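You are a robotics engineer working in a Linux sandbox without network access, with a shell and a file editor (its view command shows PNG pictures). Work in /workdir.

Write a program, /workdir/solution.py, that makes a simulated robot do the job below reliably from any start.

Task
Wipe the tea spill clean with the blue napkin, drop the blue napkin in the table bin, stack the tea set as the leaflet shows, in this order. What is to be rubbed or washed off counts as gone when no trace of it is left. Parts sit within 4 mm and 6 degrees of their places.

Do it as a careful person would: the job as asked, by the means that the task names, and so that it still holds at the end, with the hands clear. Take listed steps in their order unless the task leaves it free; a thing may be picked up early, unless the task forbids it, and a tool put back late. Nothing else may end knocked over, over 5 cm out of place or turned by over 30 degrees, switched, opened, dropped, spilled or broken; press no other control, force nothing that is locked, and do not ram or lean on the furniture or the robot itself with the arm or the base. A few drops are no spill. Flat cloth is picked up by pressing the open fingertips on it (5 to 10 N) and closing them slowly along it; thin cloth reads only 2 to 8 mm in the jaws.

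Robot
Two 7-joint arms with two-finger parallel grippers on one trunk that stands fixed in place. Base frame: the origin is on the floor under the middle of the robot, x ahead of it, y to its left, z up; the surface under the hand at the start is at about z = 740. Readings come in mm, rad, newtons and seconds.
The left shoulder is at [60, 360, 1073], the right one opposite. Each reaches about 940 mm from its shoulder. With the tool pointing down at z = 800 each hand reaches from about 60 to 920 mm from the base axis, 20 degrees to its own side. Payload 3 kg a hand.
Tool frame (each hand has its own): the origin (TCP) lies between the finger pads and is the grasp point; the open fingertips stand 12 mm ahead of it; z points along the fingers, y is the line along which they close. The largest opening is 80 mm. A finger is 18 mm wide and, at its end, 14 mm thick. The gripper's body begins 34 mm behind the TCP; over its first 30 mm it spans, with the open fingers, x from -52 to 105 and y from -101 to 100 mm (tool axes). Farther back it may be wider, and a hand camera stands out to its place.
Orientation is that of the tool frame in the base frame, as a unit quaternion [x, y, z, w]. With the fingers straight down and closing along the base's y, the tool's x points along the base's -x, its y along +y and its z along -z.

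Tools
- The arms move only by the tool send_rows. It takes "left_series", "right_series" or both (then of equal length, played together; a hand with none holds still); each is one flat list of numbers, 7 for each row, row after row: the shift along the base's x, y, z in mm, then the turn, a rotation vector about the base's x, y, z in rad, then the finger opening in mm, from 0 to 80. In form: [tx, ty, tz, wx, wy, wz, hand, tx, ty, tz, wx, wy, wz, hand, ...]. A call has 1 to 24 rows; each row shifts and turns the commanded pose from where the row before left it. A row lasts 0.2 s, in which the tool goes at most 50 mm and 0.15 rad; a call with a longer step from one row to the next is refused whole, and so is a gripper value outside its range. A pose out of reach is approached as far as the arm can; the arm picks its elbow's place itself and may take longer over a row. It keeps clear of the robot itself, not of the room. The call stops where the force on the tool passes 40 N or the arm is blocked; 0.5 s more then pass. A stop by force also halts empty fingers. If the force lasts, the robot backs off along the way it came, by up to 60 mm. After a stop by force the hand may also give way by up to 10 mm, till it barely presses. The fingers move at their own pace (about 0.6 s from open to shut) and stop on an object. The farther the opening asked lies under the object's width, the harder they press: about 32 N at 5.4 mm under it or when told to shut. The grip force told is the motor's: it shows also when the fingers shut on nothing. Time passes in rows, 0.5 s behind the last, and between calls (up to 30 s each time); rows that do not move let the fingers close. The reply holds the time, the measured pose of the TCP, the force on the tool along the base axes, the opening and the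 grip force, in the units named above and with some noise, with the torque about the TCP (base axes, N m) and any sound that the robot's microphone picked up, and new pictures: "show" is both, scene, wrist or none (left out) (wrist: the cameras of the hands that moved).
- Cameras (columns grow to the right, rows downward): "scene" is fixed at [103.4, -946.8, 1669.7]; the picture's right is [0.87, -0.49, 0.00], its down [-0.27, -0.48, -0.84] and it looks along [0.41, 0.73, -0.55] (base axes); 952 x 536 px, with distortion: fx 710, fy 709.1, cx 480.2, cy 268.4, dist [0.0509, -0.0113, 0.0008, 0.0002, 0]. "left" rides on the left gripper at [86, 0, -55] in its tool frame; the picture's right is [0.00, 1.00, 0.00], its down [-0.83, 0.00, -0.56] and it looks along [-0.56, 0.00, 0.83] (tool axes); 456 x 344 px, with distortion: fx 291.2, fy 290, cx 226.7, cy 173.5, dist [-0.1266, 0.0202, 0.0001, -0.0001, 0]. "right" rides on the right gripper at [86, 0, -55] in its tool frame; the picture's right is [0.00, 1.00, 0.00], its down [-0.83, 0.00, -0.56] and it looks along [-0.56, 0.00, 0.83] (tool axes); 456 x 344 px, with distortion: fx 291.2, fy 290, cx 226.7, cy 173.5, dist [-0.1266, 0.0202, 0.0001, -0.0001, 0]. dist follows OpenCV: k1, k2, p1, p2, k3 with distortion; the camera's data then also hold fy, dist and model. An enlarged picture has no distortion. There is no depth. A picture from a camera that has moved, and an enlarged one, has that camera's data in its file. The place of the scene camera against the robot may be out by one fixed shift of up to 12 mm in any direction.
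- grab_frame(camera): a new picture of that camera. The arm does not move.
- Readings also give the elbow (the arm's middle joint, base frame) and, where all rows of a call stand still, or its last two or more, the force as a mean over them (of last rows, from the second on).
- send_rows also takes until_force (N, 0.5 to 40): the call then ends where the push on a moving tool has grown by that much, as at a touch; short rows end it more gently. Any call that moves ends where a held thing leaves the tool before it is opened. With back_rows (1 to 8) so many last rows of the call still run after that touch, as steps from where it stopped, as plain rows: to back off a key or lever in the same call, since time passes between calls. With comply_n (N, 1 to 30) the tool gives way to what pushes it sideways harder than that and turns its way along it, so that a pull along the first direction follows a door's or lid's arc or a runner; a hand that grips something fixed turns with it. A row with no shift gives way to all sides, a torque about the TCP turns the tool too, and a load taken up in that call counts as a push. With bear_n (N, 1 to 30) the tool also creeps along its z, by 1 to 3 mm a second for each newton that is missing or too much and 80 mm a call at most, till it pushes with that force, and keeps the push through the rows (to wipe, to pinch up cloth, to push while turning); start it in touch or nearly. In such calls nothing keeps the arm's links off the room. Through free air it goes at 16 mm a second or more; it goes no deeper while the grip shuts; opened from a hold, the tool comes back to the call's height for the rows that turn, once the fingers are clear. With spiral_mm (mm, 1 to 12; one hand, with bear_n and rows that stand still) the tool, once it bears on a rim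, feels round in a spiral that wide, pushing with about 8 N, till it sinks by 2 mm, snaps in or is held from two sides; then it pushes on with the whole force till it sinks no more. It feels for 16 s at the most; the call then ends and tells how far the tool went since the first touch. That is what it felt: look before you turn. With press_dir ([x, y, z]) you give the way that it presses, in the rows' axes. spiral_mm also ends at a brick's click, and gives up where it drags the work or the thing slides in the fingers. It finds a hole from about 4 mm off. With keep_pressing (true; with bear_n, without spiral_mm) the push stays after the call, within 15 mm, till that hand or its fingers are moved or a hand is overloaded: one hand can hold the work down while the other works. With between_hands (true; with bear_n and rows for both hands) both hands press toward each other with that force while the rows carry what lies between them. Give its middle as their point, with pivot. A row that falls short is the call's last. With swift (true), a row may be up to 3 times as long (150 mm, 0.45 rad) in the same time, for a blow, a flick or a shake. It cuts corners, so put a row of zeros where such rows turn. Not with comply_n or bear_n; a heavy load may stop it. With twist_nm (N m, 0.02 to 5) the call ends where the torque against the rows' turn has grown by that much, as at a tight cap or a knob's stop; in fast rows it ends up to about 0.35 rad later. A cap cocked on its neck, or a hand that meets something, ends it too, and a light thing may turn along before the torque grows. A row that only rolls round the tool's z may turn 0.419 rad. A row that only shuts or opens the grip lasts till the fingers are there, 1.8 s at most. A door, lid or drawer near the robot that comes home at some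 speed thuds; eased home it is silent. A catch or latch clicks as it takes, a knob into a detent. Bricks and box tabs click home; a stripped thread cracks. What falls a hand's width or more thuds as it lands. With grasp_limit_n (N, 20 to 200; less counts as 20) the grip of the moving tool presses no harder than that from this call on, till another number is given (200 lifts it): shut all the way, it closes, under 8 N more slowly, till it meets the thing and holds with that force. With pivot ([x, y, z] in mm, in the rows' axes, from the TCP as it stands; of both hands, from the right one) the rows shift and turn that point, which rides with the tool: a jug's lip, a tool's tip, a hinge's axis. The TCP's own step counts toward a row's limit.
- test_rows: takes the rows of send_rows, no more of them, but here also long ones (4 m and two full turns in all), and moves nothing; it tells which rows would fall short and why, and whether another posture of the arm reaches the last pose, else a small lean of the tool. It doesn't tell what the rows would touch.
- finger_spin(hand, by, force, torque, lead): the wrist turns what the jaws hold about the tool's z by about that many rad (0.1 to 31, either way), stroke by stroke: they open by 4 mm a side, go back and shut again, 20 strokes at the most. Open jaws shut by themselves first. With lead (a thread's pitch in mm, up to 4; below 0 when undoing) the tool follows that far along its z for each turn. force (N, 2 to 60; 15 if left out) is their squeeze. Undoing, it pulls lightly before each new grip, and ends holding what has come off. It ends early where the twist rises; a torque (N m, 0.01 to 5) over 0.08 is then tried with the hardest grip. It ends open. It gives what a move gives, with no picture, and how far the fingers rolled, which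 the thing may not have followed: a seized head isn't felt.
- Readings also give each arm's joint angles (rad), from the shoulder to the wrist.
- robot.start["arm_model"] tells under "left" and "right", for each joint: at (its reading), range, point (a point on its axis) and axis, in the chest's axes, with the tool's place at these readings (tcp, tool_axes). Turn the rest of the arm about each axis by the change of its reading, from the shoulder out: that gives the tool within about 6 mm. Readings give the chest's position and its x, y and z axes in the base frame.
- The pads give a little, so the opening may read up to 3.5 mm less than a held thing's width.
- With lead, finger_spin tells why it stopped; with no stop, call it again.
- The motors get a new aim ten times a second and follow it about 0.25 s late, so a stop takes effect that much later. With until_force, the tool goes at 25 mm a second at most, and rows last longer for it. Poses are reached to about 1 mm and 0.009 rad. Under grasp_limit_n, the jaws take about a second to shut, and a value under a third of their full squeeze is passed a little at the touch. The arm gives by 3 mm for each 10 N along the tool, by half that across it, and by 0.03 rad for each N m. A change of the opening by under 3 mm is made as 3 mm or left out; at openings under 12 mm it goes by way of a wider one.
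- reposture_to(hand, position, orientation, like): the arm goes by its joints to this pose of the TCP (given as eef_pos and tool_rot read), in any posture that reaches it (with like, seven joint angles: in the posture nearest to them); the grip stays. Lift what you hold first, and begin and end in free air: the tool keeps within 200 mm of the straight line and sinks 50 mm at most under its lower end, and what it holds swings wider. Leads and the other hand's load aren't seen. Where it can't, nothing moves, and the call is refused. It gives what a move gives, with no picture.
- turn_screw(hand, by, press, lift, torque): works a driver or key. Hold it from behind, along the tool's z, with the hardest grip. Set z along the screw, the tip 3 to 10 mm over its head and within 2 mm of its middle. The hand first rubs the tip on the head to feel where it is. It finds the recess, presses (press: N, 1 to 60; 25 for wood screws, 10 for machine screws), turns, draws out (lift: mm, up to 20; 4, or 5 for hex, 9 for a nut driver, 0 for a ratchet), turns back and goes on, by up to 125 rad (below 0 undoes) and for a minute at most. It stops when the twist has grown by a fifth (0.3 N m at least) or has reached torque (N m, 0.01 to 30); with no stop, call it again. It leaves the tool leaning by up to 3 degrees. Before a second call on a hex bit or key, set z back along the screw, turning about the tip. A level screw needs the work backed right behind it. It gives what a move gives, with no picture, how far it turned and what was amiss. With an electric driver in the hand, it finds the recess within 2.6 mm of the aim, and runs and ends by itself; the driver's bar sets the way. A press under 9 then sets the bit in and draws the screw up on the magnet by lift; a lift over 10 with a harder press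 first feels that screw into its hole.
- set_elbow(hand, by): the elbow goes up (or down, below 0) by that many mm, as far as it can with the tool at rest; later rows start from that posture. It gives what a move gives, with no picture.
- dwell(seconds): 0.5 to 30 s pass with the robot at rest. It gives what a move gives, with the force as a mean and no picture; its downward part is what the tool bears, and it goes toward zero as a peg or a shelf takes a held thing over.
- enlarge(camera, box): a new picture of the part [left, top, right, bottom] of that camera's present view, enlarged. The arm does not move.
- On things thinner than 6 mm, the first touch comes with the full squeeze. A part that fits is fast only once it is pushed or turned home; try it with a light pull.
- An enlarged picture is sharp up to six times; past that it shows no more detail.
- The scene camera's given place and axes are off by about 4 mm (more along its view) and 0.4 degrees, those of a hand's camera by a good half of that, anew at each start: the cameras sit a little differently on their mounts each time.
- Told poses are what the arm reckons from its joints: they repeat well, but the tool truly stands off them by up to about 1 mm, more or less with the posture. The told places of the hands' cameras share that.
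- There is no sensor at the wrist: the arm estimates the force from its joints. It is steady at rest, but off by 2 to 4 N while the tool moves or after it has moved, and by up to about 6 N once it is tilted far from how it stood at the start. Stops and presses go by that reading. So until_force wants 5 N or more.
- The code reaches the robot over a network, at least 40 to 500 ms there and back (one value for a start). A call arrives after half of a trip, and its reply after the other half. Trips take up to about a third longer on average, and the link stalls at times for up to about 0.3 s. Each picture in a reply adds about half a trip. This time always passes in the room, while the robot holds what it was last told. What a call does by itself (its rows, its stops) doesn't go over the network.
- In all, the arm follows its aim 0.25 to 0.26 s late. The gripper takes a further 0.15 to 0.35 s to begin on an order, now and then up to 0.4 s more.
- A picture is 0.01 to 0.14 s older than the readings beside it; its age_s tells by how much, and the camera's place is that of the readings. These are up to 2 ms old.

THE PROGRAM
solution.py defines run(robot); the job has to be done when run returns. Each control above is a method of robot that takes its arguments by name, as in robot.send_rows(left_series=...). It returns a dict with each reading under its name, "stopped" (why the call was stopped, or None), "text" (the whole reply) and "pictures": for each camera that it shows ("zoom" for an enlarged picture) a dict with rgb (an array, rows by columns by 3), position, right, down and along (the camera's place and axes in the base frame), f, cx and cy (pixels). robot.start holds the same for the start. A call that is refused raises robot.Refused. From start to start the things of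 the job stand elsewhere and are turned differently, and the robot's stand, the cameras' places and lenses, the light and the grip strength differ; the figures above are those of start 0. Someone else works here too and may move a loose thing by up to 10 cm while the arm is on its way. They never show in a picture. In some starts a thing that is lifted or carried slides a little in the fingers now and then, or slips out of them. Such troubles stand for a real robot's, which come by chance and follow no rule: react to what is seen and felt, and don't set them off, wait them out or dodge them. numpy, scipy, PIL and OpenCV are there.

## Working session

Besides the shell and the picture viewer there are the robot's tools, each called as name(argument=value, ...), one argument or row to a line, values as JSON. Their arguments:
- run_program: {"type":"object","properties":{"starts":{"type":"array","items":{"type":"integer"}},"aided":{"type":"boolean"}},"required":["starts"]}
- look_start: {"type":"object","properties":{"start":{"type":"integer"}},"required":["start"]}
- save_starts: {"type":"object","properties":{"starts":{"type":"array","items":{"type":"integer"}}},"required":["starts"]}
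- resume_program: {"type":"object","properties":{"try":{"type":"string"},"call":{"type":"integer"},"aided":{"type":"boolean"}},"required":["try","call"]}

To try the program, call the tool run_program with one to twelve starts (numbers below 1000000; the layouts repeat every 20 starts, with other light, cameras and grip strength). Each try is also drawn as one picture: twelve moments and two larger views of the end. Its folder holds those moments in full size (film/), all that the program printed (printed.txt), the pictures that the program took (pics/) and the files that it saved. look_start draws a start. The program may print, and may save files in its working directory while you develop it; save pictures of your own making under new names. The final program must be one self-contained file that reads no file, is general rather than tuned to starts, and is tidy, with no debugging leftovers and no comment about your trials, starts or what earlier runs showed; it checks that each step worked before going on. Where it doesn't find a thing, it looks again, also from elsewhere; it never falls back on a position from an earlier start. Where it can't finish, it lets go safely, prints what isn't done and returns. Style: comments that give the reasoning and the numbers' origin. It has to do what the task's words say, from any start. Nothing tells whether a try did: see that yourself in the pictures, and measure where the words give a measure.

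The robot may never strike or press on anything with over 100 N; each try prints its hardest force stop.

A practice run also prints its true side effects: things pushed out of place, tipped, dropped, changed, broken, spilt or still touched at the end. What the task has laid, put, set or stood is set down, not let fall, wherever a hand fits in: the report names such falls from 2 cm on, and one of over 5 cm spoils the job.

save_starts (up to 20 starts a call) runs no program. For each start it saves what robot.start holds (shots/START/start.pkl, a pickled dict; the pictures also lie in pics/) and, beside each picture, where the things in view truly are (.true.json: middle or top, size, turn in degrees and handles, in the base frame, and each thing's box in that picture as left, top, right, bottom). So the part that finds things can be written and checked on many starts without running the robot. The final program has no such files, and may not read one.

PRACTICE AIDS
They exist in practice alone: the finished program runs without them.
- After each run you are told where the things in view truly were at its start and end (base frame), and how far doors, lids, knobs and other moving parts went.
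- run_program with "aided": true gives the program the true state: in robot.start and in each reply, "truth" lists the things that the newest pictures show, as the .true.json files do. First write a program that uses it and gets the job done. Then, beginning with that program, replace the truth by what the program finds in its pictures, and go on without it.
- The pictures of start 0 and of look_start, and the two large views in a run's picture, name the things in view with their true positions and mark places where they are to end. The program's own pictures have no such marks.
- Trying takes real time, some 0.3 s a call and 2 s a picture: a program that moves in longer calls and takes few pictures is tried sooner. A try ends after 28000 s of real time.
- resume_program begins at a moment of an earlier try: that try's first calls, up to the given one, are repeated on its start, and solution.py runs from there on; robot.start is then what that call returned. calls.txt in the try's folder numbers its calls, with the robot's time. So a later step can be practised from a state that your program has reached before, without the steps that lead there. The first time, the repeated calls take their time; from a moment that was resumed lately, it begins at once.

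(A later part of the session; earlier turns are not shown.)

```bash
cd /workdir && cat dev/build.sh && dev/build.sh final && wc -l solution.py && awk 'length>100' solution.py; grep -c "development only\|forced" solution.py; python -c "import ast;ast.parse(open('solution.py').read())"; diff solution.py tmp/final_v2.py | head -100
```

```text
#!/bin/sh
# build.sh [final]
cd /workdir; cat dev/p[0-9]_*.py > solution.py
[ "$1" = final ] || cat dev/spy.py >> solution.py
python3 -m py_compile solution.py; rm -rf __pycache__
1593 solution.py
0
834,844d833
<     def ease_up(self, z):
<         """Rise to that height by light pulls, as cloth may snag. Tells whether the hand is free."""
<         for _ in range(5):
<             rise = z - self.pose.pos[2]
<             count = int(np.ceil(rise / 5))
<             with suppress(Trouble):  # 25 N and the late stop stay under the robot's limit of 40 N
<                 self.send([[0, 0, rise / count, 0, 0, 0, self.opening]] * count, until_force=25)
<             if self.pose.pos[2] > z - 5:
<                 return True
<         return False
< 
906,913d894
< def cheapest(options, failure):
<     """The option whose cost, its first item, is least. It is trouble if none is possible."""
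<     possible = [option for option in options if option[0] < np.inf]
<     if not possible:
<         raise Trouble(failure)
<     return min(possible, key=lambda option: option[0])
< 
< 
928d908
<         self.failed_pinches = 0
1241c1221,1224
<         return cheapest(options, "the hand does not fit over the spill")[1:]
---
>         cost, yaw, names = min(options)
>         if cost == np.inf:
>             raise Trouble("the hand does not fit over the spill")
>         return yaw, names
1276c1259
<         """Pinch the napkin up as the task sheet tells: by its middle or, failing that, nearby."""
---
>         """Pinch the napkin up by its middle, as the task sheet tells."""
1280d1262
<         wanted = (0, -16, 16)[self.failed_pinches % 3]
1282,1285c1264,1265
<         # A wide pinch makes a deep, soft fold. A shallow one, or one from corner to corner, can
<         # jam. So where the bin is in the palm's way, the hand rather moves along the block.
<         for yaw, aside in product(YAWS[abs(np.cos(2 * YAWS)) > 0.1], range(-16, 17, 4)):
<             # Across the block, both tips must bear on its top.
---
>         for yaw in YAWS:
>             # A wide pinch makes the deeper fold, but on the block both tips must bear on its top.
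1287,1291c1267,1271
<             point = napkin.to_base(np.array([aside, 0, 36 if self.draped else 14]))
<             pose = tool(point, napkin.yaw + yaw)
<             cost = self.cost(arm, pose, opening, obstacles) + abs(aside - wanted) / 4 - opening / 3
<             options.append((cost, opening, pose))
<         _, opening, pose = cheapest(options, "the hand does not fit over the napkin")
---
>             pose = tool(napkin.pos + (36 if self.draped else 14) * UP, napkin.yaw + yaw)
>             options.append((self.cost(arm, pose, opening, obstacles) - opening / 10, opening, pose))
>         cost, opening, pose = min(options, key=lambda option: option[0])
>         if cost == np.inf:
>             raise Trouble("the hand does not fit over the napkin")
1301,1307c1281,1283
<         pinch, clear = arm.pose, hover(arm.pose).pos[2]
<         if not (CLOTH < arm.width < 12 and arm.ease_up(clear)):
<             self.failed_pinches += 1
<             arm.fingers(OPEN)
<             arm.ease_up(clear)
<             raise Trouble("the napkin did not come up")
<         arm.load, self.draped = (self.things.pop("napkin"), pinch), False
---
>         self.check_napkin(arm)
>         arm.load, self.draped = (self.things.pop("napkin"), arm.pose), False
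>         arm.move(hover(arm.pose), 15)
1316,1317c1292,1293
<     def place_for_napkin(self, arm, spill):
<         """The tool's pose for laying the napkin down: on a free spot, else where it wipes.
---
>     def lay_napkin(self, arm, spill):
>         """Lay the napkin on a free part of the table, from where the hand can take it again.
1319c1295
<         It tilts by 15 degrees, so that the finger which the cloth may be caught on stays clear.
---
>         The finger that it may be caught on is drawn out of it while the other one pins it down.
1321,1341c1297,1310
<         napkin, obstacles = arm.load[0], self.obstacles("napkin")
<         points = [spot.pos for spot in self.free_spots(napkin, napkin.pos, spill)[:40]]
<         if spill is None and len(self.tea):
<             points.append(self.tea.mean(0))
<         options = []
<         for (rank, point), yaw in product(enumerate(points), YAWS[::2]):
<             pose = tool(point + 17 * UP, yaw).moved(spin=self.caught_side * 15 * DEG * heading(yaw))
<             opened = pose.moved(self.caught_side * OPEN / 2 * pose.rot[:, 1])
<             cost = self.cost(arm, pose, 0, obstacles) + self.cost(arm, opened, OPEN, obstacles)
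<             options.append((cost + rank / 20, pose))
<         return cheapest(options, "there is no room to lay the napkin down")[1]
< 
<     def lay_napkin(self, arm, spill=None):
<         """Pin the napkin to the table with one finger and draw the other one out of it."""
<         arm.travel(hover(self.place_for_napkin(arm, spill)))
<         self.touch_table(arm)
<         arm.opening = OPEN
<         pull = self.caught_side * OPEN / 2 * arm.pose.rot[:, 1]  # keeps the pinning finger in place
<         rows = [[*pull / 8, 0, 0, 0, OPEN * k / 8] for k in range(1, 9)]
<         arm.send([[0] * 7] * 2 + rows + [[0] * 6 + [OPEN]] * 2, bear_n=12)
<         self.release_napkin(arm)
```

run_program(
  starts=[220,221,222,223,224,225,226,227,228,229,230,231],
)

```text
start 220: the program ran to its end; ended at 379 s after 237 calls; force stops 0; side effects: none; picture: runs/036_start220/film.png
truly, at the start (base frame, mm): blue napkin middle [645.0, 265.0, 759.0], its own corners [[590.0, 317.0, 750.0], [590.0, 212.0, 752.0], [700.0, 212.0, 751.0], [700.0, 318.0, 751.0]], 100% lying open; tea spill middle [630.0, 125.0, 740.0], turned 0.0 degrees; square trivet middle [785.0, 57.0, 743.0], turned -95.0 degrees; tea cup middle [609.0, 20.0, 773.0], turned 61.0 degrees; teapot middle [774.0, -150.0, 777.0], turned -5.0 degrees; tea strainer middle [712.0, -309.0, 771.0], turned -23.0 degrees; teapot lid middle [554.0, -153.0, 756.0], turned 137.0 degrees; table bin middle [881.0, 285.0, 790.0], turned 1.0 degrees
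truly, at the end (base frame, mm): square trivet middle [785.0, 57.0, 743.0], turned -95.0 degrees; tea cup middle [784.0, 41.0, 780.0], turned -95.0 degrees; teapot middle [786.0, 60.0, 841.0], turned -96.0 degrees; tea strainer middle [785.0, 58.0, 857.0], turned 1.0 degrees; teapot lid middle [785.0, 59.0, 897.0], turned 162.0 degrees
Done.

start 221: the program ran to its end; ended at 373 s after 227 calls; force stops 0; side effects: none; picture: runs/036_start221/film.png
truly, at the start (base frame, mm): blue napkin middle [645.0, 265.0, 759.0], its own corners [[590.0, 317.0, 750.0], [590.0, 212.0, 752.0], [700.0, 212.0, 751.0], [700.0, 318.0, 751.0]], 100% lying open; tea spill middle [630.0, 125.0, 740.0], turned 0.0 degrees; table bin top [900.0, 274.0, 744.0], turned 5.0 degrees; square trivet middle [780.0, 3.0, 743.0], turned -86.0 degrees; tea cup middle [600.0, 9.0, 773.0], turned -44.0 degrees; teapot middle [752.0, -239.0, 777.0], turned 119.0 degrees; tea strainer middle [594.0, -258.0, 771.0], turned 7.0 degrees; teapot lid middle [609.0, -140.0, 756.0], turned -31.0 degrees
truly, at the end (base frame, mm): blue napkin middle [881.0, 280.0, 751.0], its own corners [[821.0, 258.0, 744.0], [895.0, 229.0, 745.0], [941.0, 304.0, 752.0], [868.0, 332.0, 744.0]], 60% lying open; table bin top [900.0, 274.0, 744.0], turned 5.0 degrees; square trivet middle [780.0, 3.0, 743.0], turned -86.0 degrees; tea cup middle [781.0, -14.0, 780.0], turned -86.0 degrees; teapot middle [780.0, 4.0, 841.0], turned -86.0 degrees; tea strainer middle [778.0, 3.0, 857.0], turned 27.0 degrees; teapot lid middle [778.0, 2.0, 897.0], turned -11.0 degrees
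Trying to wipe the spill: the cup is not where it should be
Done.

start 222: the program ran to its end; ended at 431 s after 289 calls; force stops 0; side effects: none; picture: runs/036_start222/film.png
truly, at the start (base frame, mm): blue napkin middle [621.0, 52.0, 759.0], its own corners [[553.0, 87.0, 750.0], [583.0, -14.0, 752.0], [688.0, 18.0, 751.0], [658.0, 118.0, 751.0]], 100% lying open; table bin top [907.0, 181.0, 744.0], turned -7.0 degrees; square trivet middle [776.0, -53.0, 743.0], turned 179.0 degrees; tea cup middle [606.0, -80.0, 773.0], turned -53.0 degrees; teapot middle [789.0, -254.0, 777.0], turned -99.0 degrees; tea strainer middle [612.0, -343.0, 771.0], turned -14.0 degrees; teapot lid middle [669.0, -245.0, 756.0], turned -5.0 degrees; table bin middle [907.0, 181.0, 790.0], turned -7.0 degrees
truly, at the end (base frame, mm): blue napkin middle [893.0, 185.0, 751.0], its own corners [[841.0, 150.0, 746.0], [928.0, 144.0, 746.0], [928.0, 223.0, 751.0], [859.0, 225.0, 749.0]], 52% lying open; table bin top [907.0, 181.0, 744.0], turned -7.0 degrees; square trivet middle [776.0, -53.0, 743.0], turned 179.0 degrees; tea cup middle [776.0, -71.0, 780.0], turned -90.0 degrees; teapot middle [777.0, -51.0, 841.0], turned -90.0 degrees; tea strainer middle [777.0, -54.0, 857.0], turned 0.0 degrees; teapot lid middle [777.0, -54.0, 897.0], turned 10.0 degrees
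Done.

start 223: the program ran to its end; ended at 496 s after 298 calls; force stops 0; side effects: none; picture: runs/036_start223/film.png
truly, at the start (base frame, mm): blue napkin middle [645.0, 365.0, 759.0], its own corners [[590.0, 417.0, 750.0], [590.0, 312.0, 752.0], [700.0, 312.0, 751.0], [700.0, 418.0, 751.0]], 100% lying open; square trivet middle [785.0, 119.0, 743.0], turned 98.0 degrees; tea cup middle [617.0, 214.0, 773.0], turned 170.0 degrees; teapot middle [731.0, -148.0, 777.0], turned -63.0 degrees; tea strainer middle [597.0, -85.0, 771.0], turned -103.0 degrees; teapot lid middle [616.0, 53.0, 756.0], turned 13.0 degrees
truly, at the end (base frame, mm): blue napkin middle [898.0, 364.0, 752.0], its own corners [[855.0, 329.0, 744.0], [930.0, 325.0, 750.0], [952.0, 368.0, 744.0], [872.0, 405.0, 758.0]], 49% lying open; square trivet middle [805.0, 116.0, 743.0], turned 92.0 degrees; tea cup middle [806.0, 99.0, 780.0], turned -89.0 degrees; teapot middle [806.0, 118.0, 841.0], turned -88.0 degrees; tea strainer middle [806.0, 115.0, 857.0], turned -86.0 degrees; teapot lid middle [807.0, 116.0, 897.0], turned 29.0 degrees; napkin rest middle [645.0, 365.0, 751.0], turned -90.0 degrees
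Trying to stack the tea set: the trivet is not where it should be
Done.

start 224: the program ran to its end; ended at 413 s after 241 calls; force stops 0; side effects: none; picture: runs/036_start224/film.png
truly, at the start (base frame, mm): blue napkin middle [645.0, 265.0, 759.0], its own corners [[590.0, 317.0, 750.0], [590.0, 212.0, 752.0], [700.0, 212.0, 751.0], [700.0, 318.0, 751.0]], 100% lying open; tea spill middle [630.0, 125.0, 740.0], turned 0.0 degrees; square trivet middle [783.0, 15.0, 743.0], turned -93.0 degrees; tea cup middle [607.0, 18.0, 773.0], turned -55.0 degrees; teapot middle [780.0, -174.0, 777.0], turned -102.0 degrees; tea strainer middle [588.0, -304.0, 771.0], turned 51.0 degrees; teapot lid middle [603.0, -133.0, 756.0], turned -36.0 degrees
truly, at the end (base frame, mm): square trivet middle [783.0, 15.0, 743.0], turned -93.0 degrees; tea cup middle [781.0, -1.0, 780.0], turned -93.0 degrees; teapot middle [782.0, 17.0, 841.0], turned -93.0 degrees; tea strainer middle [782.0, 14.0, 857.0], turned 65.0 degrees; teapot lid middle [782.0, 13.0, 897.0], turned -24.0 degrees
Done.

start 225: the program ran to its end; ended at 459 s after 289 calls; force stops 0; side effects: none; picture: runs/036_start225/film.png
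truly, at the start (base frame, mm): blue napkin middle [645.0, 315.0, 759.0], its own corners [[590.0, 367.0, 750.0], [590.0, 262.0, 752.0], [700.0, 262.0, 751.0], [700.0, 368.0, 751.0]], 100% lying open; tea spill middle [630.0, 175.0, 740.0], turned 0.0 degrees; square trivet middle [803.0, 68.0, 743.0], turned -81.0 degrees; tea cup middle [611.0, 121.0, 773.0], turned -11.0 degrees; teapot middle [733.0, -135.0, 777.0], turned 58.0 degrees; tea strainer middle [583.0, -243.0, 771.0], turned -44.0 degrees; teapot lid middle [581.0, -35.0, 756.0], turned -12.0 degrees
truly, at the end (base frame, mm): blue napkin middle [919.0, 314.0, 752.0], its own corners [[875.0, 262.0, 754.0], [956.0, 279.0, 748.0], [961.0, 364.0, 744.0], [881.0, 352.0, 744.0]], 56% lying open; square trivet middle [803.0, 68.0, 743.0], turned -81.0 degrees; tea cup middle [806.0, 51.0, 780.0], turned -81.0 degrees; teapot middle [803.0, 69.0, 841.0], turned -82.0 degrees; tea strainer middle [804.0, 68.0, 857.0], turned -20.0 degrees; teapot lid middle [803.0, 67.0, 897.0], turned 11.0 degrees; napkin rest middle [645.0, 315.0, 751.0], turned -90.0 degrees
Trying to wipe the spill: the cup is not where it should be
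Done.

start 226: the program ran to its end; ended at 397 s after 240 calls; force stops 0; side effects: none; picture: runs/036_start226/film.png
truly, at the start (base frame, mm): blue napkin middle [645.0, 265.0, 759.0], its own corners [[590.0, 317.0, 750.0], [590.0, 212.0, 752.0], [700.0, 212.0, 751.0], [700.0, 318.0, 751.0]], 100% lying open; tea spill middle [630.0, 125.0, 740.0], turned 0.0 degrees; table bin top [883.0, 277.0, 744.0], turned 6.0 degrees; square trivet middle [782.0, 47.0, 743.0], turned -96.0 degrees; tea cup middle [597.0, 73.0, 773.0], turned -42.0 degrees; teapot middle [737.0, -183.0, 777.0], turned -93.0 degrees; tea strainer middle [598.0, -249.0, 771.0], turned -46.0 degrees; teapot lid middle [605.0, -104.0, 756.0], turned -30.0 degrees; table bin middle [883.0, 277.0, 790.0], turned 6.0 degrees
truly, at the end (base frame, mm): square trivet middle [782.0, 47.0, 743.0], turned -96.0 degrees; tea cup middle [781.0, 30.0, 780.0], turned -97.0 degrees; teapot middle [783.0, 49.0, 841.0], turned -96.0 degrees; tea strainer middle [781.0, 47.0, 857.0], turned -23.0 degrees; teapot lid middle [780.0, 46.0, 897.0], turned -6.0 degrees
Done.

start 227: the program ran to its end; ended at 398 s after 243 calls; force stops 0; side effects: none; picture: runs/036_start227/film.png
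truly, at the start (base frame, mm): blue napkin middle [645.0, 265.0, 759.0], its own corners [[590.0, 317.0, 750.0], [590.0, 212.0, 752.0], [700.0, 212.0, 751.0], [700.0, 318.0, 751.0]], 100% lying open; tea spill middle [630.0, 125.0, 740.0], turned 0.0 degrees; square trivet middle [790.0, 9.0, 743.0], turned -91.0 degrees; tea cup middle [611.0, 67.0, 773.0], turned 115.0 degrees; teapot middle [754.0, -289.0, 777.0], turned 119.0 degrees; tea strainer middle [603.0, -298.0, 771.0], turned 32.0 degrees; teapot lid middle [642.0, -131.0, 756.0], turned 6.0 degrees
truly, at the end (base frame, mm): blue napkin middle [841.0, 276.0, 756.0], its own corners [[792.0, 277.0, 748.0], [849.0, 221.0, 780.0], [889.0, 274.0, 756.0], [832.0, 331.0, 773.0]], 47% lying open; square trivet middle [790.0, 9.0, 743.0], turned -91.0 degrees; tea cup middle [790.0, -8.0, 780.0], turned -92.0 degrees; teapot middle [790.0, 11.0, 841.0], turned -91.0 degrees; tea strainer middle [790.0, 9.0, 857.0], turned 47.0 degrees; teapot lid middle [790.0, 10.0, 897.0], turned 20.0 degrees
Done.

start 228: the program ran to its end; ended at 421 s after 290 calls; force stops 0; side effects: none; picture: runs/036_start228/film.png
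truly, at the start (base frame, mm): blue napkin middle [645.0, 125.0, 759.0], its own corners [[578.0, 161.0, 750.0], [607.0, 59.0, 752.0], [712.0, 89.0, 751.0], [684.0, 191.0, 751.0]], 100% lying open; table bin top [803.0, 211.0, 744.0], turned 4.0 degrees; square trivet middle [803.0, -81.0, 743.0], turned 81.0 degrees; tea cup middle [619.0, -10.0, 773.0], turned -30.0 degrees; teapot middle [797.0, -300.0, 777.0], turned -27.0 degrees; tea strainer middle [595.0, -352.0, 771.0], turned -80.0 degrees; teapot lid middle [655.0, -147.0, 756.0], turned 7.0 degrees; table bin middle [803.0, 211.0, 790.0], turned 4.0 degrees
truly, at the end (base frame, mm): square trivet middle [803.0, -81.0, 743.0], turned 81.0 degrees; tea cup middle [799.0, -98.0, 780.0], turned -100.0 degrees; teapot middle [803.0, -79.0, 841.0], turned -100.0 degrees; tea strainer middle [803.0, -82.0, 857.0], turned -60.0 degrees; teapot lid middle [804.0, -82.0, 897.0], turned -2.0 degrees
Done.

start 229: the program ran to its end; ended at 471 s after 263 calls; force stops 0; side effects: none; picture: runs/036_start229/film.png
truly, at the start (base frame, mm): blue napkin middle [645.0, 215.0, 759.0], its own corners [[590.0, 267.0, 750.0], [590.0, 162.0, 752.0], [700.0, 162.0, 751.0], [700.0, 268.0, 751.0]], 100% lying open; tea spill middle [630.0, 75.0, 740.0], turned 0.0 degrees; table bin top [921.0, 244.0, 744.0], turned 1.0 degrees; square trivet middle [775.0, 15.0, 743.0], turned 175.0 degrees; tea cup middle [607.0, 5.0, 773.0], turned -117.0 degrees; teapot middle [775.0, -300.0, 777.0], turned 74.0 degrees; tea strainer middle [598.0, -296.0, 771.0], turned 67.0 degrees; teapot lid middle [645.0, -193.0, 756.0], turned -7.0 degrees
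truly, at the end (base frame, mm): blue napkin middle [905.0, 264.0, 752.0], its own corners [[844.0, 234.0, 756.0], [925.0, 216.0, 745.0], [963.0, 295.0, 744.0], [884.0, 314.0, 744.0]], 59% lying open; table bin top [921.0, 244.0, 744.0], turned 1.0 degrees; square trivet middle [775.0, 15.0, 743.0], turned 175.0 degrees; tea cup middle [772.0, -1.0, 780.0], turned -96.0 degrees; teapot middle [775.0, 18.0, 841.0], turned -96.0 degrees; tea strainer middle [776.0, 15.0, 857.0], turned 91.0 degrees; teapot lid middle [777.0, 14.0, 897.0], turned -2.0 degrees
Trying to wipe the spill: the cup is not where it should be
Done.

start 230: the program ran to its end; ended at 341 s after 216 calls; force stops 0; side effects: none; picture: runs/036_start230/film.png
truly, at the start (base frame, mm): blue napkin middle [645.0, 365.0, 759.0], its own corners [[590.0, 417.0, 750.0], [590.0, 312.0, 752.0], [700.0, 312.0, 751.0], [700.0, 418.0, 751.0]], 100% lying open; tea spill middle [630.0, 225.0, 740.0], turned 0.0 degrees; table bin top [841.0, 368.0, 744.0], turned -6.0 degrees; square trivet middle [796.0, 151.0, 743.0], turned -94.0 degrees; tea cup middle [602.0, 34.0, 773.0], turned 104.0 degrees; teapot middle [744.0, -144.0, 777.0], turned -126.0 degrees; tea strainer middle [599.0, -112.0, 771.0], turned -22.0 degrees; teapot lid middle [601.0, -214.0, 756.0], turned 173.0 degrees
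truly, at the end (base frame, mm): blue napkin middle [831.0, 377.0, 755.0], its own corners [[782.0, 367.0, 746.0], [857.0, 339.0, 786.0], [879.0, 389.0, 748.0], [790.0, 413.0, 771.0]], 44% lying open; table bin top [841.0, 368.0, 744.0], turned -6.0 degrees; square trivet middle [796.0, 151.0, 743.0], turned -94.0 degrees; tea cup middle [794.0, 133.0, 780.0], turned -94.0 degrees; teapot middle [796.0, 153.0, 841.0], turned -95.0 degrees; tea strainer middle [796.0, 151.0, 857.0], turned 4.0 degrees; teapot lid middle [796.0, 151.0, 897.0], turned -161.0 degrees; napkin rest middle [645.0, 365.0, 751.0], turned -90.0 degrees
Done.

start 231: the program ran to its end; ended at 567 s after 358 calls; force stops 0; side effects: none; picture: runs/036_start231/film.png
truly, at the start (base frame, mm): blue napkin middle [771.0, 269.0, 759.0], its own corners [[755.0, 343.0, 750.0], [696.0, 256.0, 752.0], [787.0, 195.0, 751.0], [846.0, 282.0, 751.0]], 100% lying open; tea spill middle [630.0, 225.0, 740.0], turned 0.0 degrees; table bin top [946.0, 371.0, 744.0], turned -8.0 degrees; square trivet middle [789.0, 98.0, 743.0], turned -98.0 degrees; tea cup middle [606.0, 140.0, 773.0], turned -30.0 degrees; teapot middle [778.0, -112.0, 777.0], turned 125.0 degrees; tea strainer middle [613.0, -196.0, 771.0], turned 158.0 degrees; teapot lid middle [612.0, -19.0, 756.0], turned -8.0 degrees; leaflet middle [994.0, 1.0, 873.0], turned -89.0 degrees
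truly, at the end (base frame, mm): blue napkin middle [917.0, 366.0, 752.0], its own corners [[869.0, 340.0, 776.0], [950.0, 322.0, 747.0], [980.0, 379.0, 750.0], [883.0, 411.0, 745.0]], 51% lying open; table bin top [946.0, 371.0, 744.0], turned -8.0 degrees; square trivet middle [789.0, 98.0, 743.0], turned -98.0 degrees; tea cup middle [788.0, 80.0, 780.0], turned -98.0 degrees; teapot middle [790.0, 99.0, 841.0], turned -98.0 degrees; tea strainer middle [789.0, 96.0, 857.0], turned 180.0 degrees; teapot lid middle [789.0, 96.0, 897.0], turned 13.0 degrees
Trying to stack the tea set: stopped in row 4 (left hand): the held thing left the tool; the commanded pose is now the measured one
Trying to stack the tea set: stopped in row 4 (left hand): the held thing left the tool; the commanded pose is now the measured one
Done.
```

```bash
cd /workdir && cat dev/ends.py && ls runs/036_start220 runs/036_start220/film && ls runs/036_start220/pics | head -100 && head -50 runs/036_start220/calls.txt | cut -c1-200
```

```text
# ends.py run-prefix : tile last tea check, bin check and stack picture of dev-build runs
import sys,glob,re,pickle,cv2,numpy as np
rows=[]
for d in sorted(glob.glob(f'/workdir/runs/{sys.argv[1]}_*')):
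    log=open(d+'/log.txt').read()
    def im(n):
        p=pickle.load(open(f'{d}/shot{int(n):03d}.pkl','rb')); return cv2.resize(cv2.imdecode(p['png'],1)[...,::-1],(212,160),interpolation=cv2.INTER_AREA)
    b=re.findall(r'measure #(\d+) bin',log)[-1]; l=re.findall(r'measure #(\d+)',log)[-1]
    zs=[int(f[-7:-4]) for f in sorted(glob.glob(d+'/shot*.pkl')) if 'dist' not in pickle.load(open(f,'rb'))]
    t=np.ascontiguousarray(np.hstack([im(zs[-1]),im(b),im(l)]))
    cv2.putText(t,d.split('start')[-1],(3,15),0,0.55,(0,0,255),2); rows.append(t)
if len(rows)%2: rows.append(rows[0]*0)
cv2.imwrite('/workdir/tmp/ends.png',np.vstack([np.hstack(rows[i:i+2]) for i in range(0,len(rows),2)]))
runs/036_start220:
calls.txt
film
film.png
pics
printed.txt
solution.py

runs/036_start220/film:
00_0s.png
01_18s.png
02_45s.png
03_62s.png
04_87s.png
05_112s.png
06_144s.png
07_173s.png
08_218s.png
09_261s.png
10_322s.png
11_379s.png
000_left.json
000_left.png
000_right.json
000_right.png
000_scene.json
000_scene.png
006_left.json
006_left.png
007_zoom.json
007_zoom.png
008_left.json
008_left.png
009_zoom.json
009_zoom.png
010_left.json
010_left.png
013_left.json
013_left.png
019_right.json
019_right.png
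020_zoom.json
020_zoom.png
021_right.json
021_right.png
023_zoom.json
023_zoom.png
024_right.json
024_right.png
027_right.json
027_right.png
034_left.json
034_left.png
035_zoom.json
035_zoom.png
041_left.json
041_left.png
050_left.json
050_left.png
064_left.json
064_left.png
067_left.json
067_left.png
073_right.json
073_right.png
077_right.json
077_right.png
083_left.json
083_left.png
084_zoom.json
084_zoom.png
089_left.json
089_left.png
119_right.json
119_right.png
120_zoom.json
120_zoom.png
131_left.json
131_left.png
138_left.json
138_left.png
144_left.json
144_left.png
150_left.json
150_left.png
157_left.json
157_left.png
163_left.json
163_left.png
172_left.json
172_left.png
181_right.json
181_right.png
186_right.json
186_right.png
194_right.json
194_right.png
197_right.json
197_right.png
206_right.json
206_right.png
213_right.json
213_right.png
218_right.json
218_right.png
226_right.json
226_right.png
229_right.json
229_right.png
238_right.json
238_right.png
247_left.json
247_left.png
252_left.json
252_left.png
259_left.json
259_left.png
263_left.json
263_left.png
271_left.json
271_left.png
1 2.8 s send_rows
2 3.6 s send_rows
3 5.8 s send_rows
4 6.7 s send_rows
5 6.8 s grab_frame
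6 7.0 s enlarge
7 7.2 s grab_frame
8 7.3 s enlarge
9 7.8 s grab_frame
10 9.9 s send_rows
11 10.7 s send_rows
12 10.8 s grab_frame
13 13.1 s send_rows
14 13.9 s send_rows
15 17.0 s send_rows
16 17.8 s send_rows
17 17.9 s grab_frame
18 18.1 s enlarge
19 18.3 s grab_frame
20 18.5 s enlarge
21 18.9 s grab_frame
22 21.1 s send_rows
23 21.9 s send_rows
24 22.1 s grab_frame
25 30.1 s send_rows
26 30.9 s send_rows
27 34.3 s send_rows
28 35.2 s send_rows
29 35.5 s grab_frame
30 35.7 s enlarge
31 36.2 s test_rows
32 38.6 s send_rows
33 40.3 s send_rows
34 41.1 s send_rows
35 41.3 s grab_frame
36 43.3 s send_rows
37 44.5 s send_rows
38 45.5 s send_rows
39 47.7 s send_rows
40 49.1 s send_rows
41 50.6 s send_rows
42 50.7 s grab_frame
43 52.6 s send_rows
44 53.7 s send_rows
45 57.0 s send_rows
46 59.0 s send_rows
47 60.5 s send_rows
48 62.1 s send_rows
49 63.9 s send_rows
50 65.5 s send_rows
```

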